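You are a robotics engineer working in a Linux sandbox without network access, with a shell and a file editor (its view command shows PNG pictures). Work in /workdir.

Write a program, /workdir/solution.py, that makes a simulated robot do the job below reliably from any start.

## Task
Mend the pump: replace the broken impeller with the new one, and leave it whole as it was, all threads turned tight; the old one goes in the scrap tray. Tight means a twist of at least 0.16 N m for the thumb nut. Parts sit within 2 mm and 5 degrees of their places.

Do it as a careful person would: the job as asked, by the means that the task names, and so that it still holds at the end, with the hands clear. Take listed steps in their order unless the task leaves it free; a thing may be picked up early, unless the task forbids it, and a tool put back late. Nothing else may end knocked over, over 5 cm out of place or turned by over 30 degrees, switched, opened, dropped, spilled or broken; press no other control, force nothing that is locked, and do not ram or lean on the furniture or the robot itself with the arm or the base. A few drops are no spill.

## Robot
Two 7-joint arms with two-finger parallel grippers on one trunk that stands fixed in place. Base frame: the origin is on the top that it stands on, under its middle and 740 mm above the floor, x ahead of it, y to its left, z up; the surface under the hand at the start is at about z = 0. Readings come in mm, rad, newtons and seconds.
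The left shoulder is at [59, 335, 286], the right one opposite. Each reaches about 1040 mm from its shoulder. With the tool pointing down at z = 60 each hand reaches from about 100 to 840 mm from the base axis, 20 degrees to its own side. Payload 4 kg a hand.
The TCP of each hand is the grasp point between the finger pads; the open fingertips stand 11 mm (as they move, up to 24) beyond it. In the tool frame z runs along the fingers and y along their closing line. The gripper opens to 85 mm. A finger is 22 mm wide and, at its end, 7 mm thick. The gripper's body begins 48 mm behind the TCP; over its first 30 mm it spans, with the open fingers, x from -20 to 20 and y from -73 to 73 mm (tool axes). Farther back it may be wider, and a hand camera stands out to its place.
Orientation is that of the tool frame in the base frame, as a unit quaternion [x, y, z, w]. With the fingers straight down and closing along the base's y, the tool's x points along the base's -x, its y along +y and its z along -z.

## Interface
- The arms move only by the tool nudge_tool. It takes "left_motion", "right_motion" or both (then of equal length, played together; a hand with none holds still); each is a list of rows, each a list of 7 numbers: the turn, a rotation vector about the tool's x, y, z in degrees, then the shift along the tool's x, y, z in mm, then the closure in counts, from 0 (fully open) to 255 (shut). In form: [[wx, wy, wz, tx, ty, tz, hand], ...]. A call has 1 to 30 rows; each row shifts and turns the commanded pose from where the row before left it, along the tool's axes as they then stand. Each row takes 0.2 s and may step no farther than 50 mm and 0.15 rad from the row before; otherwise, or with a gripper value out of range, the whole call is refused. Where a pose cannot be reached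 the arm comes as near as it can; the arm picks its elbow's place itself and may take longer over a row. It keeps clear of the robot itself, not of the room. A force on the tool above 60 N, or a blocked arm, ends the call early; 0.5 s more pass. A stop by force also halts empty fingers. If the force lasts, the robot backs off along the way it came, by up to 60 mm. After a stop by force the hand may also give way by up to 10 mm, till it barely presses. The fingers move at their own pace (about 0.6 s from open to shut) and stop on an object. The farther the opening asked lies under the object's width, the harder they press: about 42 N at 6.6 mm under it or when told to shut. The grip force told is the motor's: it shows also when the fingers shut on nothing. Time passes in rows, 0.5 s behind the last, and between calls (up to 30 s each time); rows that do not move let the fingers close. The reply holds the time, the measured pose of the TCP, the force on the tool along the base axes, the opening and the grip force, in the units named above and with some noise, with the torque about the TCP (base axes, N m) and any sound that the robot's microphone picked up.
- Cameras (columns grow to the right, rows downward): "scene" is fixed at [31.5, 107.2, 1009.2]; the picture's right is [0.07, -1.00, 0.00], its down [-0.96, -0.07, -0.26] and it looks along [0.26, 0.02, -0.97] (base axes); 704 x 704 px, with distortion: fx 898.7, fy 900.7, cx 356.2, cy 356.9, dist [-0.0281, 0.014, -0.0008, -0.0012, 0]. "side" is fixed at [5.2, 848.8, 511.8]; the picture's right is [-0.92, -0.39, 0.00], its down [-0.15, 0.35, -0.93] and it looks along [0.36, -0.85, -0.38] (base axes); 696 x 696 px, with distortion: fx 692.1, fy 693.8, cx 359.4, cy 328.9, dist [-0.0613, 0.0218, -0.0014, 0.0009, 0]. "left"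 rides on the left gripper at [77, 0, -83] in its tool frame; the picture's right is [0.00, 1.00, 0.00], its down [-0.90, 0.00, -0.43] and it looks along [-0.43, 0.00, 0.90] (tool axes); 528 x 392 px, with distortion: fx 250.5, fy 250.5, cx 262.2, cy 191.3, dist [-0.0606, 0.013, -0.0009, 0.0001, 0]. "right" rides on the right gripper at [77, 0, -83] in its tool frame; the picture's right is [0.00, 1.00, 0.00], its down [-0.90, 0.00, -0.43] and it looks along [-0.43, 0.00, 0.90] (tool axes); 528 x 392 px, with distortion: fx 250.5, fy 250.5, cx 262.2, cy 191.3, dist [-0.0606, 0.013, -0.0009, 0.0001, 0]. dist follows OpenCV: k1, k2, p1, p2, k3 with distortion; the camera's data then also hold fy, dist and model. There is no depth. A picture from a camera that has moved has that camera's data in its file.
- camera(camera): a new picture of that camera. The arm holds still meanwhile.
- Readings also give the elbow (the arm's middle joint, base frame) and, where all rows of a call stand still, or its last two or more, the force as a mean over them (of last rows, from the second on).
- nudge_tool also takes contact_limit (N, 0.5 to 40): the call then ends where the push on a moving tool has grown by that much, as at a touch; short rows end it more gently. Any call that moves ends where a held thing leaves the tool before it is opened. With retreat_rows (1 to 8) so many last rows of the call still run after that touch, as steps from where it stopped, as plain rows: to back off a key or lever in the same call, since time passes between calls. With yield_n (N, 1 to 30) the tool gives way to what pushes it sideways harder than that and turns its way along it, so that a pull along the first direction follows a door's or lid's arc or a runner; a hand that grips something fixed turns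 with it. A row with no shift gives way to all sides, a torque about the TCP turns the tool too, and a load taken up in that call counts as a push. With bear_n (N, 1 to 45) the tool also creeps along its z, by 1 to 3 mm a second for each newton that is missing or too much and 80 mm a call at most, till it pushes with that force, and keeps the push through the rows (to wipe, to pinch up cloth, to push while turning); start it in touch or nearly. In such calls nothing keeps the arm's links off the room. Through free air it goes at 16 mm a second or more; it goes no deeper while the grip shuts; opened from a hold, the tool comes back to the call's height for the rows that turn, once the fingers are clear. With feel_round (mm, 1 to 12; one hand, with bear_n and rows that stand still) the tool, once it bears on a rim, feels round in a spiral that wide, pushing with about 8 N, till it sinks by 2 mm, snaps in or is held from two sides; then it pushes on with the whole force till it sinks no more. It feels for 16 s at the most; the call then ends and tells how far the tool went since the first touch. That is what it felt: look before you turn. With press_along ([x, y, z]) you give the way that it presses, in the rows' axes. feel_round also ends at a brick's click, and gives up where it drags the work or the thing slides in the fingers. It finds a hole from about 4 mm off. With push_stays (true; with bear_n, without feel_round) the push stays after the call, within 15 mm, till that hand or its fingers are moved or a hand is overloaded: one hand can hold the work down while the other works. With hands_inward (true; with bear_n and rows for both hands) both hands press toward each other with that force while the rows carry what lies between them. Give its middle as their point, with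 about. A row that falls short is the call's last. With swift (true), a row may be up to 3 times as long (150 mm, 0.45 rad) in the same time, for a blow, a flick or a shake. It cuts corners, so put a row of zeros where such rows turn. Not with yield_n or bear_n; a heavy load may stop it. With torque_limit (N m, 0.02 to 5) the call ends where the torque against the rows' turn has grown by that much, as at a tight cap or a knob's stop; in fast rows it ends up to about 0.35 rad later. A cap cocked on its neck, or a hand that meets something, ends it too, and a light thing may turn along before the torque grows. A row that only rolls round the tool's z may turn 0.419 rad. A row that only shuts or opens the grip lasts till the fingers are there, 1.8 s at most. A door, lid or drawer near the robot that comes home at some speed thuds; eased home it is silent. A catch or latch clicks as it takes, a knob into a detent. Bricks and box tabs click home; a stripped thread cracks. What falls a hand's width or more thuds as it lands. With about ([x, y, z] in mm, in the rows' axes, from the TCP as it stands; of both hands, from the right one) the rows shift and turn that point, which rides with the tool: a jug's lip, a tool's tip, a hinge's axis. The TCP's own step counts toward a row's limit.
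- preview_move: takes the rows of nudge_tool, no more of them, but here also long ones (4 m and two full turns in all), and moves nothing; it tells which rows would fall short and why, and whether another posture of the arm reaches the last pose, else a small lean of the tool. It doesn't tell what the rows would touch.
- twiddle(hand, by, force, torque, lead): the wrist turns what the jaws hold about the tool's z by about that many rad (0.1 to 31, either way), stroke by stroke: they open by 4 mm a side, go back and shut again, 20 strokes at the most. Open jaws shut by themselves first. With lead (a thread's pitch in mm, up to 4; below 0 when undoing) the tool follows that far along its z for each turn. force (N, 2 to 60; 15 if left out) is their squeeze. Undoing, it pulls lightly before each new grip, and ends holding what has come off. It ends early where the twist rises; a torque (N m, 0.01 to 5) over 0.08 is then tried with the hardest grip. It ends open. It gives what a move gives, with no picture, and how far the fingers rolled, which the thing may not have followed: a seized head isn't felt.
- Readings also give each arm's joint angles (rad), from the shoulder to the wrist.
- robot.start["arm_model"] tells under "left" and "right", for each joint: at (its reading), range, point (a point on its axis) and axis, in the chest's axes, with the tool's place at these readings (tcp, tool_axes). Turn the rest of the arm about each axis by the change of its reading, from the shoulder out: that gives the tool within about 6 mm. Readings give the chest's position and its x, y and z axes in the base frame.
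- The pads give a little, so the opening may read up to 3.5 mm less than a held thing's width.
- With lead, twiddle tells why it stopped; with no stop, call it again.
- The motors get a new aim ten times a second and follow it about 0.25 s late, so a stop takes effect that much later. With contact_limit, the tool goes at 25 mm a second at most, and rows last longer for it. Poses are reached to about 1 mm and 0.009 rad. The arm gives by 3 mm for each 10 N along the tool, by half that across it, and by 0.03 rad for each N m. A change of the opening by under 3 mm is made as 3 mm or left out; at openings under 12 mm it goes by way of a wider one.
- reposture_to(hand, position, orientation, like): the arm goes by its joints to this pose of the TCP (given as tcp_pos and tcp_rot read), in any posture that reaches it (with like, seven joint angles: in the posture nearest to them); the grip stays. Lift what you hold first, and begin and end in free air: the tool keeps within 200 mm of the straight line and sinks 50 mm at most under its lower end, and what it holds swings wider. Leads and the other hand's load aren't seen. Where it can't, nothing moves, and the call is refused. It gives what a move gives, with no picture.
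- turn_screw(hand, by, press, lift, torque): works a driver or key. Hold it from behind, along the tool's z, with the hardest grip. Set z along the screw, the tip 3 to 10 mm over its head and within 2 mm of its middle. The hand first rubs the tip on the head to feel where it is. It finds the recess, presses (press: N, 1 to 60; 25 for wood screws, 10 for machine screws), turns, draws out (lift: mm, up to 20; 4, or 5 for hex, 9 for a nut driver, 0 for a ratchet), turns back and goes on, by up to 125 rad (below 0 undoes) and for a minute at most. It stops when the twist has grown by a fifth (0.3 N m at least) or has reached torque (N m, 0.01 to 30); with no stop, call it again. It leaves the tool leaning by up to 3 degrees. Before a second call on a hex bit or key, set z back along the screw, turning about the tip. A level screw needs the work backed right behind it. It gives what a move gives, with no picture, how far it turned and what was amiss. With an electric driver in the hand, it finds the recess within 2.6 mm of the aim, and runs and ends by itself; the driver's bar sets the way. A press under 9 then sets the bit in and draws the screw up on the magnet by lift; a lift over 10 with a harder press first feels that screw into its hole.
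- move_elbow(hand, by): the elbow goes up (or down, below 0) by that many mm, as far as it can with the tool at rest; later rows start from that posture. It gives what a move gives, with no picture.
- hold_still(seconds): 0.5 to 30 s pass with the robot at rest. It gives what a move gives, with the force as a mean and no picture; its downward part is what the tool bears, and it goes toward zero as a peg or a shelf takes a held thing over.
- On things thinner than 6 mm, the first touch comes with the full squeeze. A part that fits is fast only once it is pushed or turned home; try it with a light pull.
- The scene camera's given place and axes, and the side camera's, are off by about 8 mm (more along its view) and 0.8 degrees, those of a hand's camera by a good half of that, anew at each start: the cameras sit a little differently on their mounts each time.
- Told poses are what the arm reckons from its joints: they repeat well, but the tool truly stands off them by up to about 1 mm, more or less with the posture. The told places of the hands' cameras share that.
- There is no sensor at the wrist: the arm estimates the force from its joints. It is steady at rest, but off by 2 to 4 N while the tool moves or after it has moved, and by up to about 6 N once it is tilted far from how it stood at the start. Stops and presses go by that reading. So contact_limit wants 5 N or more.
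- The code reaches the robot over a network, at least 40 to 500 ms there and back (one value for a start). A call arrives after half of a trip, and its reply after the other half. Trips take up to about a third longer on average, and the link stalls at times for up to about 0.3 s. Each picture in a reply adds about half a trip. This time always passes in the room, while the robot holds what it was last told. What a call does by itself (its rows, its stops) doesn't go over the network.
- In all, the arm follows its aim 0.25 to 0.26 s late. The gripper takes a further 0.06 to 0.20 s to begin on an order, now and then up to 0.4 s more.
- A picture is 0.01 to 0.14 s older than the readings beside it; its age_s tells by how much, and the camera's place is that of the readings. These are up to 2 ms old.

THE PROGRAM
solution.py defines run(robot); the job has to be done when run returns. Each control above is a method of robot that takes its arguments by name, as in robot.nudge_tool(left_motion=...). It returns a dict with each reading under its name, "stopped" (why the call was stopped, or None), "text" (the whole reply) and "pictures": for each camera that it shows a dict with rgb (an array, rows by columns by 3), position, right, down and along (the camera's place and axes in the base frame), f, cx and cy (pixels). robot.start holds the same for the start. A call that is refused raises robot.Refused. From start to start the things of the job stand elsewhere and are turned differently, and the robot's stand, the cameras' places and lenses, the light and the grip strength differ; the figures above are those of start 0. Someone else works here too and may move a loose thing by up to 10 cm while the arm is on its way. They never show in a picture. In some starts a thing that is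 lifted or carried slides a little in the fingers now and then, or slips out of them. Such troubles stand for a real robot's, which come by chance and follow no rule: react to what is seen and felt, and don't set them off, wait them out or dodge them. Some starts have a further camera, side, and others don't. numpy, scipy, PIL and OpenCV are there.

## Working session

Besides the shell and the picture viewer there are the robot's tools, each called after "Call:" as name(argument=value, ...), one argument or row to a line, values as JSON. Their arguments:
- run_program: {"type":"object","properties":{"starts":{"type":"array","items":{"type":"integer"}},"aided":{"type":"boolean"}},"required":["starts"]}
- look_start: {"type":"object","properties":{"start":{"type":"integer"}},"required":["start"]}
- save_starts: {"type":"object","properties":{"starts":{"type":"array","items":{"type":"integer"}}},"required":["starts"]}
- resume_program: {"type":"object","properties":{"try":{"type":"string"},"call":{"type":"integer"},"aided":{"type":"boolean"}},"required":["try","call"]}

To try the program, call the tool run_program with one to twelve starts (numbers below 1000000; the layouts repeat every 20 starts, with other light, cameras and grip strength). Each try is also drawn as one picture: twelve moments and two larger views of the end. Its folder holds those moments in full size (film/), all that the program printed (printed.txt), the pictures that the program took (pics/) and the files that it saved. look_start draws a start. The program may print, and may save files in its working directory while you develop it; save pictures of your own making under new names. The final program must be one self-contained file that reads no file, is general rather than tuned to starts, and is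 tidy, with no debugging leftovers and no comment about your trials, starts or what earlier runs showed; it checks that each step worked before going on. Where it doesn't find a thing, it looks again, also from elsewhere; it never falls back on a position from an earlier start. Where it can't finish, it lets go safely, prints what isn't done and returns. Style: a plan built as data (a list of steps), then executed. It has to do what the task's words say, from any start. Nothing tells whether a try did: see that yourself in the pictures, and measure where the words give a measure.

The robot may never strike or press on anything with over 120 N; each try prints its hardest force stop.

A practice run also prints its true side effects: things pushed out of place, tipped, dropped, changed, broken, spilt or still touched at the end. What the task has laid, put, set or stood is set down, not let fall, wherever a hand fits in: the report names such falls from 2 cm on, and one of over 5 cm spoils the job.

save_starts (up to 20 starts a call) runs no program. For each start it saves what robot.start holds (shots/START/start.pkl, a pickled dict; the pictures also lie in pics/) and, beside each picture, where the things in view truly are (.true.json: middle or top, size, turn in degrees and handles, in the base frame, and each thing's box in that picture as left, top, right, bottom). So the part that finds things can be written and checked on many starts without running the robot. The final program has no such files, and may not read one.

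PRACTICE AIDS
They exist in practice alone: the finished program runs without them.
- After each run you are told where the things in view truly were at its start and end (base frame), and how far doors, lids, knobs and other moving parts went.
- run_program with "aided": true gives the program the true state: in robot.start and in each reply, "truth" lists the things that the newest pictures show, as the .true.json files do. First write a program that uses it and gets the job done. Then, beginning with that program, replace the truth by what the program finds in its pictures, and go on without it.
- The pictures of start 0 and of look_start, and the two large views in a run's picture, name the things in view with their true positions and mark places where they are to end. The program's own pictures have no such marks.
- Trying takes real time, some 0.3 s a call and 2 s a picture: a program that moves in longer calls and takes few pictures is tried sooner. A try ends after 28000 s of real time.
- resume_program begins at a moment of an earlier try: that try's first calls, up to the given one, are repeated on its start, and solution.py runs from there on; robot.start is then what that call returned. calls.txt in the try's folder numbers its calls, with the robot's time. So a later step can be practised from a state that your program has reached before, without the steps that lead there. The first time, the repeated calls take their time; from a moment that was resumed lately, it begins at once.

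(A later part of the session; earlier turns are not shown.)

```bash
cd /workdir; cat src/c_view.py src/d_fit.py
```

```text
# ---------------------------------------------------------------- pictures

def mat_colour(rgb, hint=None):
    """The mat's colour in this picture: its commonest tint, near the hinted one if given."""
    pixels = rgb[::3, ::3].reshape(-1, 3)
    logs = np.log(pixels)
    tints = logs[:, [0, 2]] - logs[:, [1]]
    if hint is None:
        greenish = tints.sum(axis=1) < -0.1
        tint = np.median(tints[greenish], axis=0)
    else:
        tint = np.log(hint[[0, 2]] / hint[1])
    for radius in (0.07, 0.05, 0.04):
        near = (np.linalg.norm(tints - tint, axis=1) < radius) & (pixels[:, 1] > 55)
        if near.mean() < 0.03:
            return hint
        tint = tints[near].mean(axis=0)
    return np.median(pixels[near], axis=0)


class Lens:
    """How a camera differs from what is told of it: its place on its mount and its focal length."""

    def __init__(self):
        self.adjust(np.zeros(7))

    def adjust(self, errors):
        self.errors = np.array(errors)
        self.mount = Pose().nudged(errors[:3], errors[3:6])
        self.zoom = 1 + errors[6] / 100


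class View:
    """A picture with its camera, and its colours measured against the mat's."""

    def __init__(self, picture, lens, mat_hint=None, hiding=()):
        axes = np.array([picture['right'], picture['down'], picture['along']], float).T
        self.told = Pose(picture['position'], axes)
        self.lens = lens
        self.focal = np.array([picture['f'], picture.get('fy', picture['f'])], float)
        self.centre = np.array([picture['cx'], picture['cy']], float)
        self.dist = np.array(picture.get('dist', np.zeros(5)), float)
        rgb = cv2.GaussianBlur(np.asarray(picture['rgb'], np.float32), (0, 0), 0.7) + 4
        self.mat = mat_colour(rgb, mat_hint)
        self.rgb = rgb / self.mat.astype(np.float32)
        self.size = rgb.shape[:2]
        self.hidden = self.paint(hiding, grow=2)
        self.maps = {}

    @property
    def camera(self):
        return self.told * self.lens.mount

    def project(self, points):
        local = self.camera.inverse()(points)
        flat = np.clip(local[..., :2] / np.maximum(local[..., 2:], 1.0), -3, 3)
        k1, k2, p1, p2, k3 = self.dist
        x, y = flat[..., 0], flat[..., 1]
        r2 = np.minimum(x * x + y * y, 2.5)
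        gain = 1 + r2 * (k1 + r2 * (k2 + r2 * k3))
        bent = np.stack([x * gain + 2 * p1 * x * y + p2 * (r2 + 2 * x * x),
                         y * gain + 2 * p2 * x * y + p1 * (r2 + 2 * y * y)], axis=-1)
        return bent * self.focal * self.lens.zoom + self.centre

    def on_level(self, pixel, z):
        """Where a pixel's ray meets the level z."""
        bent = (np.reshape(pixel, (1, 1, 2)) - self.centre) / (self.focal * self.lens.zoom)
        flat = cv2.undistortPoints(bent, np.eye(3), self.dist).ravel()
        camera = self.camera
        ray = camera.axes @ [*flat, 1.0]
        return camera.pos + ray * (z - camera.pos[2]) / min(ray[2], -1e-3)

    def paint(self, solids, grow=0):
        """A mask of the pixels that these convex solids cover."""
        mask = np.zeros(self.size, np.uint8)
        for solid in solids:
            hull = cv2.convexHull(np.round(self.project(solid) * 16).astype(np.int32))
            cv2.fillConvexPoly(mask, hull, 1, shift=4)
        return cv2.dilate(mask, np.ones((2 * grow + 1,) * 2, np.uint8)) > 0

    def behind(self, solids):
        """The same view, less what these solids hide."""
        view = copy(self)
        view.hidden = self.hidden | self.paint(solids, grow=2)
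        return view

    def shows(self, pixels, margin=3):
        """Which of these pixels lie in the picture and clear of the fingers."""
        limits = np.array(self.size[::-1]) - 1
        inside = ((pixels >= margin) & (pixels <= limits - margin)).all(axis=-1)
        return inside & ~self.at(self.hidden, pixels)

    def at(self, image, pixels):
        nearest = np.clip(np.round(pixels).astype(int), 0, np.array(self.size[::-1]) - 1)
        return image[nearest[..., 1], nearest[..., 0]]

    def share(self, colour):
        """How much each pixel, from 0 to 1, is of this colour."""
        if colour not in self.maps:
            logs = np.log(self.rgb)
            if colour == 'mat':
                logs = cv2.GaussianBlur(logs, (0, 0), 1.2)
            red, blue = logs[..., 0] - logs[..., 1], logs[..., 2] - logs[..., 1]
            self.maps[colour] = COLOURS[colour](red, blue, logs.mean(axis=2)).astype(np.float32)
        return self.maps[colour]


# Colours by log(red / green), log(blue / green) and log(brightness), all relative to the mat.
COLOURS = {
    'wood': lambda r, b, v: (ramp(r, .14, .24) * ramp(r, .58, .48)
                             * ramp(b, -.08, -.16) * ramp(b, -.65, -.5)),
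    'tan': lambda r, b, v: ramp(r, .12, .22) * ramp(b, -.1, -.18) * ramp(b, -.58, -.42),
    'yellow': lambda r, b, v: ramp(b, -.3, -.55) * ramp(r, -.05, .05) * ramp(r, .7, .6),
    'blue': lambda r, b, v: ramp(b - r, .25, .55) * ramp(r, -.05, -.2) * ramp(b, .03, .12),
    'green': lambda r, b, v: ramp(-r - b, .2, .45) * ramp(r, -.05, -.15) * ramp(b, -.05, -.15),
    'red': lambda r, b, v: ramp(r, .4, .7) * ramp(b, -.4, -.25),
    'white': lambda r, b, v: (np.maximum(ramp(v, .15, .3), ramp(r + b, .05, .11) * ramp(v, -.35, -.15))
                              * ramp(np.hypot(r - .1, b - .03), .26, .18)),
    'mat': lambda r, b, v: (ramp(np.abs(r + b + .01), .085, .065) * ramp(np.abs(r - b - .05), .21, .17)
                            * ramp(v, -.7, -.55) * ramp(v, .6, .5)),
}


# ---------------------------------------------------------------- fitting shapes to pictures

def outline(shape, pose, view):
    """Visible points of the shape's outline and holes: (own points, outward normals, on a hole?)."""
    points, normals, on_hole = [], [], []
    solids = [pose(piece) for piece in shape.pieces]
    for index, piece in enumerate(shape.pieces):
        pixels = view.project(solids[index])
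        corners = cv2.convexHull(pixels.astype(np.float32), returnPoints=False).ravel()
        corners = np.r_[corners, corners[0]]
        run = np.r_[0, np.cumsum(np.linalg.norm(np.diff(pixels[corners], axis=0), axis=1))]
        marks = np.arange(0.7, min(run[-1], 4000), 2.0)
        own, ahead = (np.stack([np.interp(marks + step, run, piece[corners, axis]) for axis in range(3)], 1)
                      for step in (0, 0.2))
        here = view.project(pose(own))
        along = view.project(pose(ahead)) - here
        normal = along[:, ::-1] * [1, -1] / (np.linalg.norm(along, axis=1, keepdims=True) + 1e-9)
        normal *= np.sign(((here - pixels.mean(axis=0)) * normal).sum(axis=1, keepdims=True))
        others = view.paint(solids[:index] + solids[index + 1:] + [pose(cover) for cover in shape.covers])
        keep = ~view.at(others, here + 1.5 * normal) & ~view.at(others, here + 3 * normal)
        points.append(own[keep])
        normals.append(normal[keep])
        on_hole.append(np.zeros(keep.sum(), bool))
    eye = pose.inverse()(view.camera.pos) - shape.middle
    facing = eye[2] / np.linalg.norm(eye)
    for x, y, z, radius in shape.holes if facing > 0.25 else shape.foot_holes if facing < -0.25 else []:
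        own = circle(radius, z, (x, y), 18 if radius < 6 else 48)
        here = view.project(pose(own))
        along = np.roll(here, -1, axis=0) - np.roll(here, 1, axis=0)
        normal = along[:, ::-1] * [1, -1] / (np.linalg.norm(along, axis=1, keepdims=True) + 1e-9)
        points.append(own)
        normals.append(normal * np.sign(((here.mean(axis=0) - here) * normal).sum(axis=1, keepdims=True)))
        on_hole.append(np.ones(len(own), bool))
    points, normals, on_hole = (np.concatenate(part) for part in (points, normals, on_hole))
    here = view.project(pose(points))
    keep = view.shows(here - 2 * normals) & view.shows(here + 2 * normals)
    return points[keep], normals[keep], on_hole[keep]


def find_edges(shape, pose, view, reach):
    """For each outline point, the edge of the shape's colour within reach pixels across it."""
    points, normals, on_hole = outline(shape, pose, view)
    if not len(points):
        return points, normals, normals, on_hole, on_hole
    here = view.project(pose(points))
    steps = np.arange(-reach - 2.5, reach + 2.6, 0.5)
    grid = (here[:, None] + steps[None, :, None] * normals[:, None]).astype(np.float32)
    rgb, share = (cv2.remap(image, grid[..., 0], grid[..., 1], cv2.INTER_LINEAR, None, cv2.BORDER_REPLICATE)
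                  for image in (view.rgb, view.share(shape.colour)))
    slope = np.linalg.norm(rgb[:, 2:] - rgb[:, :-2], axis=2)[:, 3:-3]
    light = rgb.sum(axis=2)
    leaves = share[:, :-8] - share[:, 8:]
    darkens = ramp(light[:, 1:-7] / light[:, 7:-1], 1.05, 1.5)
    score = np.sqrt(slope) * np.where(on_hole[:, None], darkens, leaves)
    peak = (slope[:, 1:-1] >= slope[:, :-2]) & (slope[:, 1:-1] > slope[:, 2:])
    offsets = steps[5:-5]
    score = score[:, 1:-1] * peak * np.exp(-0.5 * (offsets / (reach + 1.0)) ** 2)
    rows, best = np.arange(len(points)), score.argmax(axis=1)
    before, top, after = (slope[rows, best + shift] for shift in range(3))
    offset = offsets[best] + 0.25 * np.clip((after - before) / (2 * top - before - after + 1e-9), -1, 1)
    return points, normals, here + offset[:, None] * normals, on_hole, score[rows, best] > 0.06


@dataclass
class Fit:
    pose: Pose
    support: float      # share of the visible outline that lies on an edge
    count: int          # how many points do


def fit(shapes, pose, views, give, reaches=(5, 3, 2, 2), lens_give=(0,) * 7):
    """Fit shapes that share one pose to the views.

    give tells how far each of x, y, z and the turns about them may stray (0 holds it).
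    With lens_give, the views' lens is adjusted as well.
    """
    lens = views[0].lens
    give = np.r_[give, 0.3, 0.5, lens_give]
    free = give > 0
    values = np.r_[np.zeros(8), lens.errors]

    def apply(chosen):
        values[free] = chosen
        if free[8:].any():
            lens.adjust(values[8:])
        return pose.nudged(values[:3], values[3:6])

    def misses(chosen, matches):
        moved, result = apply(chosen), []
        for view, (points, normals, edges, on_hole, found) in matches:
            across = ((view.project(moved(points[found])) - edges[found]) * normals[found]).sum(axis=1)
            result.append(across + np.where(on_hole[found], values[7], values[6]))
        return np.concatenate(result)

    best = values[free]
    for reach in reaches:
        matches = [(view, find_edges(shape, apply(best), view, reach)) for view in views for shape in shapes]
        total = sum(len(match[0]) for _, match in matches)
        if total < 8:
            return Fit(apply(best), 0.0, 0)
        for _ in range(4):
            miss = misses(best, matches)
            slopes = np.stack([misses(best + step, matches) - miss for step in 0.01 * np.eye(len(best))], 1) / 0.01
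            weight = 1 / (1 + (miss / (0.25 * reach)) ** 2)
            prior = 1 / give[free] ** 2
            best = best - np.linalg.solve((slopes.T * weight) @ slopes + np.diag(prior),
                                          (slopes.T * weight) @ miss + prior * best)
    count = int((np.abs(misses(best, matches)) < 1.0).sum())
    return Fit(apply(best), count / total, count)


def centred(shape, place, axes):
    """The pose in which a shape with these axes has its middle at a place."""
    return Pose(place - axes @ shape.middle, axes)


def match_outline(shape, pose, view, window, turns):
    """Slide the shape's silhouette over the picture, at each of the turns: (score, best pose)."""
    votes = np.where(view.hidden, 0, 2 * view.share(shape.colour) - 1).astype(np.float32)
    anchor = pose(shape.middle)
    best = -1.0, pose
    for turn in turns:
        turned = centred(shape, anchor, rot('z', turn) @ pose.axes)
        body = view.paint([turned(piece) for piece in shape.pieces])
        if body.sum() < 12:
            continue
        band = int(np.clip(np.sqrt(body.sum()) / 8, 2, 7))
        brush = cv2.getStructuringElement(cv2.MORPH_ELLIPSE, (2 * band + 1,) * 2)
        clear = ~view.paint([turned(cover) for cover in shape.covers])
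        inner = body & (cv2.erode(body.astype(np.uint8), brush) == 0) & clear
        outer = ~body & (cv2.dilate(body.astype(np.uint8), brush) > 0) & clear
        stencil = (inner / max(inner.sum(), 1) - outer / max(outer.sum(), 1)).astype(np.float32) / 2
        left, top, wide, high = cv2.boundingRect((inner | outer).astype(np.uint8))
        if not wide:
            continue
        area = np.pad(votes, window)[top:top + high + 2 * window, left:left + wide + 2 * window]
        scores = cv2.matchTemplate(area, stencil[top:top + high, left:left + wide], cv2.TM_CCORR)
        _, score, _, shift = cv2.minMaxLoc(scores)
        if score > best[0]:
            moved = view.on_level(view.project(anchor) + shift - window, anchor[2])
            best = score, turned.nudged(moved - anchor)
    return best


def vane_yaw(pose, view):
    """An impeller's yaw, from the bright top edges of its vanes."""
    yaws = np.arange(0, 360, 1.5)
    tops = np.stack([circle(radius, 14.8, count=len(yaws)) for radius in range(10, 22, 2)]) + pose.pos
    pixels = view.project(tops).astype(np.float32)
    light = cv2.remap(view.rgb, pixels[..., 0], pixels[..., 1], cv2.INTER_LINEAR).sum(axis=(0, 2))
    ridge = light - np.maximum(np.roll(light, 7), np.roll(light, -7))
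    folded = ndimage.gaussian_filter1d(ridge.reshape(6, -1).sum(axis=0), 1.5, mode='wrap')
    return pose.yaw + wrap(yaws[folded.argmax()] - pose.yaw, 60)


UPRIGHT = (30, 30, 0, 0, 0, 0)


def settle_on(shape, pose, view, window):
    """The shape, upright at the pose's height, within window pixels of that pose; or None.

    It keeps the pose's yaw unless the view speaks for another.
    """
    turns = wrap(np.arange(0, shape.period, 6), shape.period) if shape.period else [0]
    score, match = match_outline(shape, pose, view, window, turns)
    if score < 0.3:
        return None
    if shape is IMPELLER:
        match = fit([shape], match, [view], UPRIGHT, (4, 2)).pose
        return fit([shape], Pose(match.pos, yaw=vane_yaw(match, view)), [view], UPRIGHT, (2, 2))
    if not shape.period:
        return fit([shape], match, [view], UPRIGHT)
    turned = fit([shape], match, [view], (*UPRIGHT[:5], 20))
    unturned = fit([shape], Pose(turned.pose.pos, pose.axes), [view], (*UPRIGHT[:5], 0.4))
    return turned if turned.count > unturned.count + 10 else unturned


def patches(shape, view, z):
    """How much each pixel is the middle of a patch of the shape's colour and size; and that size."""
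    radius = np.linalg.norm(shape.pieces[0][:, :2], axis=1).max()
    scale = radius * view.focal[0] / (view.camera.pos[2] - z)
    share = np.where(view.hidden, 0, view.share(shape.colour)).astype(np.float32)
    return cv2.GaussianBlur(share, (0, 0), 0.6 * scale) - cv2.GaussianBlur(share, (0, 0), 1.2 * scale), scale


def search(shape, view, z, allowed):
    """All places in a view where the shape seems to stand at height z, best first."""
    middle = shape.middle[2] + z
    blob, scale = patches(shape, view, middle)
    peaks = np.argwhere((blob == ndimage.maximum_filter(blob, int(scale) + 3)) & (blob > 0.04))
    places = [view.on_level(peak[::-1].astype(float), middle) for peak in
              sorted(peaks, key=lambda peak: -blob[tuple(peak)])]
    fits = [settle_on(shape, Pose([*place[:2], z]), view, int(0.6 * scale) + 3)
            for place in [place for place in places if allowed(place[:2])][:8]]
    return sorted((found for found in fits if found), key=lambda found: -found.support)


def likeliest_place(shape, views, floor, odds):
    """Where above these floor points the views agree best on a patch like the shape: (vote, place)."""
    maps = [patches(shape, view, 30)[0] for view in views]
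    best = 0, None
    for z in range(8, 130, 6):
        places = floor + (0, 0, z)
        pixels = [view.project(places) for view in views]
        seen = np.array([view.shows(spots) for view, spots in zip(views, pixels)])
        votes = np.array([view.at(image, spots) for view, image, spots in zip(views, maps, pixels)]) * seen
        vote = odds * votes.sum(axis=0) / (seen.sum(axis=0) + 1) * (seen.sum(axis=0) > 1)
        best = max(best, (vote.max(), places[vote.argmax()]), key=lambda option: option[0])
    return best


def fit_any_way(shape, place, views):
    """The best fit of a shape with its middle near a place, whichever way it lies."""
    spins = np.arange(0, shape.period or 1, 15)
    matches = []
    for way in chain(product([0], (0, 180), spins), product(range(0, 360, 30), (45, 90, 135), spins[::3])):
        pose = centred(shape, place, Rotation.from_euler('ZYZ', way, degrees=True).as_matrix())
        scores, poses = zip(*(match_outline(shape, pose, view, 15, [0]) for view in views))
        matches.append((sum(scores), Pose(np.mean([found.pos for found in poses], axis=0), pose.axes)))
    matches.sort(key=lambda match: -match[0])
    fits = [fit([shape], pose, views, (10,) * 6, (8, 5, 3, 2)) for _, pose in matches[:38]]
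    return max(fits, key=lambda found: found.count * found.support ** 2)
```

```bash
cd /workdir; cat src/e_arm.py src/f_room.py; cat dev.py; cat rep.py tr.sh shots.py ed.py
```

```text
# ---------------------------------------------------------------- the arm
# A stance is the TCP's x, y and z, the tool's yaw, and its lean about the fingers' closing line.

UP = np.array([0, 0, 1, 0, 0])
SHUT = 255
PITCH = 1.0


def attitude(yaw, lean):
    """The tool's axes. At yaw 0 the fingers close along y, and the camera is on the robot's side."""
    turn = Rotation.from_euler('ZY', np.stack([yaw, -lean], axis=-1), degrees=True)
    return turn.as_matrix() @ np.diag([-1.0, 1.0, -1.0])


def stance_of(tool):
    yaw = np.degrees(np.arctan2(-tool.axes[0, 1], tool.axes[1, 1]))
    ahead, _, up = tool.axes[:, 2] @ rot('z', yaw)
    return np.r_[tool.pos, yaw, np.degrees(np.arctan2(ahead, -up))]


def tool_of(stance):
    return Pose(stance[:3], attitude(*stance[3:]))


def between(way, climb=15):
    """Stances along a way, one for each row."""
    stances = []
    for start, end in zip(way, way[1:]):
        change = end - start
        count = max(np.linalg.norm(change[:2]) / 40, abs(change[2]) / climb, np.linalg.norm(change[3:]) / 8)
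        stances.extend(np.linspace(start, end, int(count) + 2)[1:])
    return np.array(stances)


class Arm:
    def __init__(self, robot, side):
        self.robot, self.side, self.closure = robot, side, 0
        self.outward = 1 if side == 'left' else -1
        joints = robot.start['arm_model'][side]
        self.shoulder = np.add(robot.start['chest position'], joints['point'][1])
        self.rest = np.r_[self.shoulder[:2] + (210, 105 * self.outward), 410, 120 * self.outward, 0]
        self.read(robot.start)

    def read(self, reply):
        axes = Rotation.from_quat(reply[f'{self.side}_tcp_rot']).as_matrix()
        self.tool = Pose(reply[f'{self.side}_tcp_pos'], axes)
        self.stance = self.unwound(stance_of(self.tool))
        self.width = reply[f'{self.side}_grip_width']
        self.wound_up = abs(reply[f'{self.side}_joint angles'][0]) > 2.2
        self.stopped = reply['stopped'] or ''
        self.gripping = self.closure == SHUT and self.width > 8 and 'left the tool' not in self.stopped

    def heading(self, stances):
        return np.degrees(np.arctan2(stances[..., 1] - self.shoulder[1], stances[..., 0] - self.shoulder[0]))

    def wrist_roll(self, stances):
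        """The hand's yaw against the arm's heading, from the middle of the wrist's range."""
        return stances[..., 3] - self.heading(stances) - 154 * self.outward

    def unwound(self, stances):
        """The same stances, each with its yaw counted within the wrist's range."""
        stances = np.array(stances, float)
        stances[..., 3] -= 360 * np.round(self.wrist_roll(stances) / 360)
        return stances

    def reaches(self, stances):
        wrists = stances[:, :3] - 310 * attitude(stances[:, 3], stances[:, 4])[..., 2]
        stretch = np.linalg.norm(wrists - self.shoulder, axis=1)
        return (stretch > 266) & (stretch < 715) & (np.abs(self.wrist_roll(stances)) < 146)

    def play(self, rows, **limits):
        motion = [[float(value) for value in row] for row in rows]
        self.read(self.robot.nudge_tool(**{f'{self.side}_motion': motion}, **limits))
        if self.closure == SHUT and not self.gripping:
            raise Trouble('the fingers are empty')
        if self.stopped and not limits:
            raise Trouble(self.stopped)

    def move(self, *way, climb=15, **limits):
        stances = between([self.stance, *way], climb)
        for first in range(0, len(stances), 30):
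            tool, rows = self.tool, []
            for stance in stances[first:first + 30]:
                step = tool.inverse() * tool_of(stance)
                shift = np.round(step.pos, 1)
                turn = np.round(Rotation.from_matrix(step.axes).as_rotvec(degrees=True), 1)
                rows.append([*turn, *shift, self.closure])
                tool = tool * Pose().nudged(shift, turn)
            self.play(rows, **limits)
            if self.stopped:
                return
            if np.linalg.norm(self.tool.pos - tool.pos) > 12:
                raise Trouble('the arm falls short')

    def settle(self, goal):
        """Go to a stance close by, as exactly as the arm can."""
        for _ in range(4):
            self.move(goal, climb=5)
            error = np.abs(self.stance - goal)
            if np.hypot(*error[:2]) < 0.35 and error[2] < 1 and error[3:].max() < 0.4:
                return
        if error.max() > 3:
            raise Trouble('the arm falls short')

    def lower(self, goal, push=6, climb=2):
        """Go down until there, or until something is felt twice; tells how far above the goal that is."""
        for _ in range(4):
            before = self.stance[2]
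            self.move(goal, climb=climb, contact_limit=push)
            if not self.stopped or before - self.stance[2] < 1:
                break
        return self.stance[2] - goal[2]

    def swing(self, stance):
        """Rise as far as the arm will; then go by the joints to a stance high in the air, elbow up."""
        stance = self.unwound(stance)
        with suppress(Trouble):
            self.move(self.stance + UP * (stance[2] - self.stance[2]), climb=25)
        heading, roll = (-self.outward * np.radians([self.heading(stance), self.wrist_roll(stance)])).tolist()
        try:
            self.read(self.robot.reposture_to(
                hand=self.side, position=stance[:3].tolist(), like=[heading, 0.25, 0, 1.4, 0, 1.5, roll + 0.4],
                orientation=Rotation.from_matrix(tool_of(stance).axes).as_quat().tolist()))
        except self.robot.Refused:
            self.move(stance)

    def draw_back(self):
        """Draw the open hand back along its fingers, and take it to its rest."""
        self.move(self.stance - 70 * np.r_[self.tool.axes[:, 2], 0, 0], self.rest, climb=25)

    def open(self, opening):
        self.closure = round((85 - opening) * 3)
        self.play([[0] * 6 + [self.closure]])

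    def shut(self):
        self.closure = SHUT
        self.play([[0] * 6 + [SHUT]])

    def snatch(self):
        """Shut the fingers while the hand is already on its way up."""
        steps = [(0.5, self.closure)] * 2 + [(0.5, SHUT)] * 5 + [(2, SHUT)] * 2
        self.closure = SHUT
        self.play([[0, 0, 0, 0, 0, -step, closure] for step, closure in steps])

    def roll(self, angle, lead=0.0, press=0.0, **limits):
        """Roll clockwise (below 0: back), going press mm deeper at once and lead mm with each turn."""
        count = int(abs(angle) / 8.3) + 1
        depths = np.round(np.r_[0, press + np.linspace(0, lead * angle / 360, count + 1)[1:]], 1)
        self.play([[0, 0, round(angle / count, 1), 0, 0, step, self.closure] for step in np.diff(depths)], **limits)

    def twiddle(self, angle, torque):
        """Turn clockwise by this angle at most, and let go. Tells whether the torque was reached."""
        self.read(self.robot.twiddle(hand=self.side, by=float(np.radians(angle)), lead=PITCH, force=25, torque=torque))
        self.closure, self.gripping = round((85 - self.width) * 3), False
        return 'rose to the torque' in self.stopped


# ---------------------------------------------------------------- room to move

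CELL = 2.5
FLOOR = np.stack(np.meshgrid(np.arange(-100, 600, CELL), np.arange(-480, 420, CELL), [0.0], indexing='ij'),
                 axis=-1)[:, :, 0]
BACK = 460                  # what stands beyond this x is taken to be as tall as a leaflet
CLUTTER_TOP, LEAFLET_TOP = 45, 275
ROBOT = [cylinder(55, 0, 60), cylinder(40, 0, 105, (45, 0)), cylinder(27, 0, 999),
         cylinder(50, 0, 999, (60, 330)), cylinder(50, 0, 999, (60, -330))]


def cell_of(points):
    cells = np.round((points[..., :2] - FLOOR[0, 0, :2]) / CELL).astype(int)
    return tuple(np.moveaxis(np.clip(cells, 0, np.array(FLOOR.shape[:2]) - 1), -1, 0))


def footprint(solid, grow=0):
    mask = np.zeros(FLOOR.shape[:2], np.uint8)
    cv2.fillConvexPoly(mask, cv2.convexHull(np.stack(cell_of(solid)[::-1], axis=1).astype(np.int32)), 1)
    return cv2.dilate(mask, cv2.getStructuringElement(cv2.MORPH_ELLIPSE, (2 * grow + 1,) * 2)) > 0


def bare_mat(view):
    """The cells of the floor that a view shows, from well above, as bare mat."""
    rays = FLOOR - view.camera.pos
    steep = np.hypot(rays[..., 0], rays[..., 1]) < -1.1 * rays[..., 2]
    pixels = view.project(FLOOR[steep])
    bare = np.zeros_like(steep)
    bare[steep] = view.shows(pixels) & view.at(ndimage.binary_opening(view.share('mat') > 0.5, iterations=3), pixels)
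    return bare


def hand_balls(opening):
    """Balls (x, y, z, radius) that hold the hand, its camera and the wrist, in the tool frame."""
    tip, half = fingertip(opening), opening / 2
    finger = [(5, half + 3, tip - 5, 6), (5, half + 6, tip - 18, 8), (3, half + 11, tip - 32, 12),
              (3, half + 17, tip - 48, 15), (9, 55 + half / 4, -62, 10), (9, 58, -95, 11), (6, 28, -70, 20)]
    fingers = np.concatenate([np.multiply(finger, (x, y, 1, 1)) for x in (1, -1) for y in (1, -1)])
    return np.r_[fingers, [(0, 0, -105, 42), (0, 0, -160, 46), (0, 0, -220, 50),
                           (84, 0, -93, 34), (50, 0, -180, 36)]]


class Room:
    """What stands on the table, as a map of heights."""

    def __init__(self, bare, solids):
        heights = np.where(bare, 0, np.where(FLOOR[..., 0] > BACK, LEAFLET_TOP, CLUTTER_TOP))
        for solid in ROBOT + solids:
            heights = np.maximum(heights, footprint(solid) * int(np.ceil(solid[:, 2].max())))
        self.levels = [(top, CELL * (ndimage.distance_transform_edt(heights < top) - 0.5))
                       for top in np.unique(heights[heights > 0])]

    def gap(self, centres, radii):
        """For each set of balls, how near it comes to anything."""
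        cells = cell_of(centres)
        gaps = [np.hypot(np.maximum(distance[cells], 0), np.maximum(centres[..., 2] - top, 0))
                for top, distance in self.levels]
        return (np.min(gaps, axis=0) - radii).min(axis=-1)

    def hand_gap(self, stances, opening):
        balls = hand_balls(opening)
        turned = np.einsum('sij,bj->sbi', attitude(stances[:, 3], stances[:, 4]), balls[:, :3])
        return self.gap(stances[:, None, :3] + turned, balls[:, 3])

    def solids_gap(self, solids, shifts):
        """The gap round these solids if they stand on the floor, for each shift of them."""
        middles = np.array([solid.mean(axis=0) * (1, 1, 0) for solid in solids])
        radii = [np.linalg.norm((solid - middle)[:, :2], axis=1).max() for solid, middle in zip(solids, middles)]
        return self.gap(shifts[:, None] + middles, np.array(radii))




# ======================= development tracing =======================
import pickle, sys, time, traceback, os
np.set_printoptions(precision=1, suppress=True, linewidth=200)
class _Spy:
    def __init__(s, robot): s.r = robot; s.start = robot.start; s.Refused = robot.Refused; s.last = robot.start; s.truth = robot.start.get('truth') or []; s.n = 0; s.pics = 0; s.clock = robot.start['clock']
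    def __getattr__(s, name):
        def call(**k):
            o = _inject(s, name, k) or getattr(s.r, name)(**k); s.n += 1; s.clock = o.get('clock', s.clock)
            if name == 'camera': s.truth = o.get('truth') or []; s.pics += 1
            else:
                s.last = o
                heard = [l for l in o['text'].split('\n') if l.startswith('heard')]
                heard += [l[:170] for l in o['text'].split('\n') if 'out of reach' in l or 'short by' in l]
                if name == 'twiddle' or heard or (o['stopped'] and 'changed by as much' not in o['stopped']):
                    _log(f"  !{name} {heard or ''} {o['stopped']} rolled={o.get('fingers rolled')} p={np.array(o[_J.arm.side + '_tcp_pos'])} w={o[_J.arm.side + '_grip_width']} q={np.array(o[_J.arm.side + '_joint angles'])}")
            return o
        return call
INJECT = 0; _CARRIES = [0]; _NATURAL = (142, 145, 152)
def _inject(s, name, k):
    j = _J
    if not (INJECT and name == 'nudge_tool' and j.held and 'right_motion' in k and len(k) == 1 and sys._getframe(4).f_code.co_name == 'travel' and len(k['right_motion']) > 8): return
    _CARRIES[0] += 1
    if _CARRIES[0] not in INJECT: return
    rows = k['right_motion']; n = np.random.randint(0, len(rows) - 4); wide = round((85 - min(j.arm.width + 14, 85)) * 3)
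    s.r.nudge_tool(right_motion=rows[:n] + [r[:6] + [wide] for r in rows[n:n + 2]] + [[0] * 6 + [wide]] * 2)
    o = s.r.nudge_tool(right_motion=[[0, 0, 0, 0, 0, 0, SHUT]]); _log(f'DROP {j.held.name} at {np.array(o["right_tcp_pos"])}'); print('DROP', j.held.name)
    return o
_F = None; _S = None; _J = None; _META = []
def _log(t): _F.write(f'{_S.clock:7.1f} #{_S.n:<4d} {t}\n'); _F.flush()
_NAMES = {id(BOARD): 'pump motor', id(NUT): 'thumb nut', id(CAP): 'lock cap', id(TRAP): 'coin trap', id(HOUSING): 'pump housing', id(RING): 'clamp ring', id(IMPELLER): 'new impeller', id(BROKEN_IMPELLER): 'broken impeller', id(TRAY): 'scrap tray'}
def _true(shape, pose):
    c = []
    for t in _S.truth:
        if t['name'] == _NAMES.get(id(shape)) and 'centre' in t:
            off = {id(HOUSING): 16.2, id(RING): 0}.get(id(shape), 0)
            p = np.array(t['centre'][:2], float) - rot('z', t['yaw'])[:2, 0] * off
            if shape is RING: p = p + rot('z', t['yaw'])[:2, 0] * 11.6
            c.append((np.linalg.norm(p - pose.xy), f"err={pose.xy - p} dyaw={wrap(pose.yaw - t['yaw'], shape.period or 360):.0f} z={t['foot_top_z'][0]:.0f} tilt={t['tilt']:.0f}"))
    return min(c)[1] if c else ''
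_fit = fit
def fit(shapes, pose, views, *a, **k):
    f = _fit(shapes, pose, views, *a, **k); who = sys._getframe(1).f_code.co_name
    if who in ('sight_pump', 'take_hold', 'roll_back'):
        _log(f"    {who} {_NAMES[id(shapes[0])]} s={f.support:.2f} n={f.count} at={f.pose.pos} yaw={f.pose.yaw:.1f} d={f.pose.pos - pose.pos} {_true(shapes[0], f.pose)}")
    if who == 'housing_lifted': _log(f'    housing_lifted s={f.support:.2f} n={f.count}')
    if who == '<genexpr>': _LAST.append(f)
    if who in ('<listcomp>', 'pump_lifted') and shapes[0] is BOARD and len(a) > 1 and a[1] == (8, 4, 2): _log(f'      lift fit s={f.support:.2f} n={f.count} z={f.pose.pos[2]:.1f} up={f.pose.axes[:2, 2] * 57}')
    return f
_LAST = []
_settle_on = settle_on
def settle_on(shape, pose, view, window):
    f = _settle_on(shape, pose, view, window); who = sys._getframe(1).f_code.co_name
    if who.startswith(('sight', 'check_spout')):
        _log(f"    {who} {_NAMES[id(shape)]} " + (f"s={f.support:.2f} n={f.count} at={f.pose.pos} d={f.pose.pos - pose.pos} {_true(shape, f.pose)}" if f else f'NONE {_true(shape, pose)}'))
    return f
def _after(cls, name, say):
    old = getattr(cls, name)
    def new(self, *a, **k):
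        _LAST.clear(); r = old(self, *a, **k); t = say(self, r, *a, **k)
        if t: _log(t)
        return r
    setattr(cls, name, new)
def _look(j, v):
    _META.append(dict(n=_S.n, pos=j.arm.tool.pos, axes=j.arm.tool.axes, width=j.arm.width, truth=_S.truth, lens=j.lens.errors.copy(), mat=j.mat, who=sys._getframe(2).f_code.co_name,
                      held=j.held and j.held.name, hold=j.held and (j.hold.pos, j.hold.axes), pump=j.pump and (j.pump.pos, j.pump.yaw)))
_after(Eyes, 'look', _look)
_after(Eyes, 'seek', lambda j, r, name, shape, *a, **k: f'  SEEK {name} -> {r.pos} {_true(shape, r)}')
_after(Eyes, 'calibrate', lambda j, r, *a: f'  lens {j.lens.errors.round(2).tolist()} {_true(BOARD, j.pump)}')
_after(Job, 'check_hold', lambda j, r, v: f"    check_hold z={r:.1f} hold={j.hold.pos} s={max(_LAST, key=lambda f: f.count).support:.2f} {_true(j.held.shape, j.pose_of(j.held))}")
_after(Job, 'take_hold', lambda j, r, p, g: f"  HOLD {p.name} hold={j.hold.pos} w={j.arm.width} ff={_S.last['right_finger_force']} stance={j.arm.stance} q={np.array(_S.last['right_joint angles'])}")
_after(Eyes, 'pump_lifted', lambda j, r, p, v: f"    lifted={r}")
_after(Eyes, 'above_seat', lambda j, r, p, v, heights=0: f"    above_seat {p.name} {r and round(r, 1)} s={max(_LAST, key=lambda f: f.count).support if _LAST else 0:.2f} {_true(p.shape, j.seat_of(p))}")
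_after(Arm, 'roll', lambda a, r, ang, *x, **k: f"      roll {ang:.0f} {a.stance} F={np.array(_S.last['right_contact_force'])} T={_S.last['right_torque'][2]} q={np.array(_S.last['right_joint angles'])}" if VERBOSE and k.get('torque_limit') else None)
def _nuts():
    p = [t for t in _S.truth if 'motor' in t['name']]
    if not p: return ''
    p = p[0]; return f"pump {p['centre'][:2]} {p['yaw']} nuts " + str(sorted((int((np.degrees(np.arctan2(t['centre'][1] - p['centre'][1], t['centre'][0] - p['centre'][0])) - p['yaw']) % 360 // 120) + 1, (t['yaw'] - p['yaw']) % 360) for t in _S.truth if 'thumb' in t['name'] and t['centre'][2] > 100))
_after(Job, 'reach_for_nut', lambda j, r, n, end: f'  RANGE {np.round(j.stroke_range(n))} {_nuts()}')
_after(Job, 'check_seat', lambda j, r, n, **k: f'  SEATED {_nuts()}' if n in NUTS else None)
_after(Arm, 'lower', lambda a, r, goal, *x, **k: f'    lower short={r:.1f} off={a.stance[:2] - goal[:2]} F={np.array(_S.last["right_contact_force"])}' if a.stopped else None)
_after(Arm, 'swing', lambda a, r, goal: f'    SWING {a.side} by {sys._getframe(2).f_code.co_name}')
_after(Arm, 'settle', lambda a, r, goal: f'    settle off={a.stance - goal}' if np.hypot(*(a.stance - goal)[:2]) > .35 else None)
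_fit_any_way = fit_any_way
def _tilt(p): return np.degrees(np.arccos(np.clip(p.axes[2, 2], -1, 1)))
def fit_any_way(shape, place, views):
    f = _fit_any_way(shape, place, views); _log(f"  ANYWAY {_NAMES[id(shape)]} place={place} s={f.support:.2f} n={f.count} at={f.pose.pos} tilt={_tilt(f.pose):.0f} yaw={f.pose.yaw:.0f} low={shape.span(f.pose)[0]:.1f} TRUE {[(t['centre'], t['tilt']) for t in _S.truth if t['name'] == _NAMES[id(shape)] and 'centre' in t]}"); return f
_likeliest_place = likeliest_place
def likeliest_place(*a):
    r = _likeliest_place(*a); _log(f'    vote {r[0]:.3f} {r[1]} views={len(a[1])}'); return r
_db = Arm.draw_back
def _draw_back(a):
    o = _S.last; _log(f"  HANDOVER {a.side} back: L {_J.left.stance} w={_J.left.width} q={np.array(o['left_joint angles'])} F={np.array(o['left_contact_force'])} R {_J.right.stance} q={np.array(o['right_joint angles'])} hold={_J.hold.pos}")
    if VERBOSE: _J.look()
    _db(a)
Arm.draw_back = _draw_back
VERBOSE = False
_attempt = attempt
def attempt(robot, words, action, *things):
    _log('== ' + words); j = _J
    pickle.dump(dict(lens=j.lens.errors, mat=j.mat, bare=np.packbits(j.bare), pump=j.pump and (j.pump.pos, j.pump.axes), tray=j.tray and (j.tray.pos, j.tray.axes), closure=j.arm.closure,
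                     loose={p.name: (q.pos, q.axes) for p, q in j.loose.items()}, turns={p.name: t for p, t in j.turns.items()}, words=words), open(f'state_{_S.n:04d}.pkl', 'wb'))
    try: action(*things)
    except (Trouble, robot.Refused) as trouble:
        _log(f'** TROUBLE {trouble} [{" < ".join(f.name for f in traceback.extract_tb(trouble.__traceback__)[:0:-1])}]'); print(f'{_S.clock:.0f} Could not {words}: {trouble}')
        return False
    return True
_Job = Job
RESUME = None; SHORT = False
def Job(robot):
    global _J, PLAN
    _J = j = _Job(robot)
    if SHORT: PLAN = [s for s in PLAN if not s[0].startswith('tighten')]
    if RESUME:
        d = pickle.load(open(RESUME, 'rb')); parts = {p.name: p for p in NUTS + STACK + [OLD_IMPELLER, NEW_IMPELLER]}
        j.lens.adjust(d['lens']); j.mat = d['mat']; j.bare = np.unpackbits(d['bare'])[:j.bare.size].reshape(j.bare.shape) > 0; j.pump = Pose(*d['pump']); j.tray = Pose(*d['tray']); j.arm.closure = d['closure']
        j.loose = {parts[n]: Pose(*q) for n, q in d['loose'].items()}; j.turns = {parts[n]: t for n, t in d['turns'].items()}
        if d['words'] == 'put things right': PLAN = [('recover', _Job.recover, parts[RESUME_PART])]
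        else: PLAN = PLAN[[s[0] for s in PLAN].index(d['words']):]
    return j
_run = run
def print(*a, _p=print):
    _SAID.append(1)
    if len(_SAID) < 14 or str(a[0]).startswith(('robot', 'The', 'Not')): _p(' '.join(map(str, a))[:130])
_SAID = []
def run(robot):
    global _F, _S
    global INJECT
    if INJECT:
        np.random.seed(int(abs(robot.start['right_tcp_pos'][0]) * 1000) % 99991); INJECT = list(np.random.choice(np.arange(1, 26), INJECT, replace=False))
        if any(abs(robot.start['right_tcp_pos'][0] - x) < 0.3 and abs(robot.start['right_tcp_pos'][1] - y) < 0.3 for x, y in _NATURAL): INJECT = 0
    _F = open('trace.txt', 'w'); _S = _Spy(robot); t0 = time.time()
    try: _run(_S)
    except Exception: _log(traceback.format_exc()); raise
    finally:
        pickle.dump(_META, open('meta.pkl', 'wb')); print(f'robot {_S.clock:.0f} s, real {time.time() - t0:.0f} s, cpu {time.process_time():.0f}, calls {_S.n}, pictures {_S.pics}')
import sys,re,glob,subprocess
for d in sorted(glob.glob(f'runs/{sys.argv[1]}_start*')):
    T=open(d+'/trace.txt').read().split('\n'); out=[]; h=None; step=''; nuts=[]
    for l in T:
        if '== ' in l: step=l.split('== ')[1].strip()
        m=re.search(r'HOLD (.*?) hold=\[(.*?)\].*ff=(\S+)',l)
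        if m: h=float(m[2].split()[2]); ff=m[3]
        m=re.search(r'check_hold z=(\S+) hold=\[(.*?)\] s=(\S+) (.*)',l)
        if m:
            z=float(m[2].split()[2]); t=re.search(r' z=(\S+) tilt=(\S+)',m[4])
            if abs(z-h)>.5 or (t and (abs(float(t[1])-float(m[1]))>3 or float(t[2])>4)): out.append(f"  {l.split()[1]} {step}: slide {z-h:+.1f} z={m[1]} true {t[0] if t else ''}")
            h=z
        if re.search('SWING right by travel|ANYWAY|HANDOVER|DROP|TROUBLE|out of reach|short by|crack|thud|left the',l) or ('SEEK' in l and 'find the pump' not in step): out.append('  '+re.sub(' +',' ',l[8:])[:190])
        m=re.search(r'(RANGE|SEATED).*nuts (.*)',l)
        if m and (step in ('tighten thumb nut 1','tighten thumb nut 1 once more') or step.startswith('see that thumb nut 1')):
            v=[int(b) for a,b in eval(m[2])]
            if not nuts or nuts[-1][0]!=step: nuts.append((step,v))
    print(d[5:],'grip',ff,*[v for _,v in nuts]); 
    if out: print('\n'.join(out))
#!/bin/bash
grep -E "== |DROP|TROUBLE|ANYWAY|HANDOVER|HOLD|vote|!|Error|File|lower short" runs/$1/trace.txt | sed -E 's/ +/ /g' | grep -v "None views" | cut -c1-${2:-230}
import sys,glob,json,re,os
from mont import mont
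import numpy as np
run,a,b=sys.argv[1],float(sys.argv[2]),float(sys.argv[3]); cols=int(sys.argv[4]) if len(sys.argv)>4 else 4; sc=float(sys.argv[5]) if len(sys.argv)>5 else .7
calls=[l.split() for l in open(f'runs/{run}/calls.txt') if 'camera' in l]
pics=sorted((p for p in glob.glob(f'runs/{run}/pics/*.png') if not os.path.basename(p).startswith('000')),key=lambda p:int(os.path.basename(p).split('_')[0]))
print(len(calls),len(pics))
sel=[(c,p) for c,p in zip(calls,pics) if a<=float(c[1])<=b]
for c,p in sel:
    d=json.load(open(p[:-3]+'json')); R=np.array([d['right'],d['down'],d['along']]).T
    T=R@np.array([[0,1,0],[-.9,0,-.43],[-.43,0,.9]]); tcp=np.array(d['position'])-T@[77,0,-83]
    print(c[0],c[1],os.path.basename(p),tcp.round(),'yaw',round(np.degrees(np.arctan2(-T[0,1],T[1,1]))),'tilt',round(np.degrees(np.arccos(min(1,-T[2,2]/np.linalg.norm(T[:,2]))))))
if os.path.exists('v/a.png'): os.remove('v/a.png')
mont([p for c,p in sel],cols,'v/a.png',sc,[f'#{c[0]} {c[1]}' for c,p in sel])
def sub(path, old, new, count=1):
    s=open(path).read(); assert old in s, (path, old[:60]); open(path,'w').write(s.replace(old,new,count))
def cut(path, start, end, new):
    s=open(path).read(); a=s.index(start); b=s.index(end,a) if end else len(s); open(path,'w').write(s[:a]+new+s[b:])
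A,B,C,D,E,F,G,H,I=['src/'+n+'.py' for n in 'a_head b_shapes c_view d_fit e_arm f_room g_job h_hands i_plan'.split()]
```

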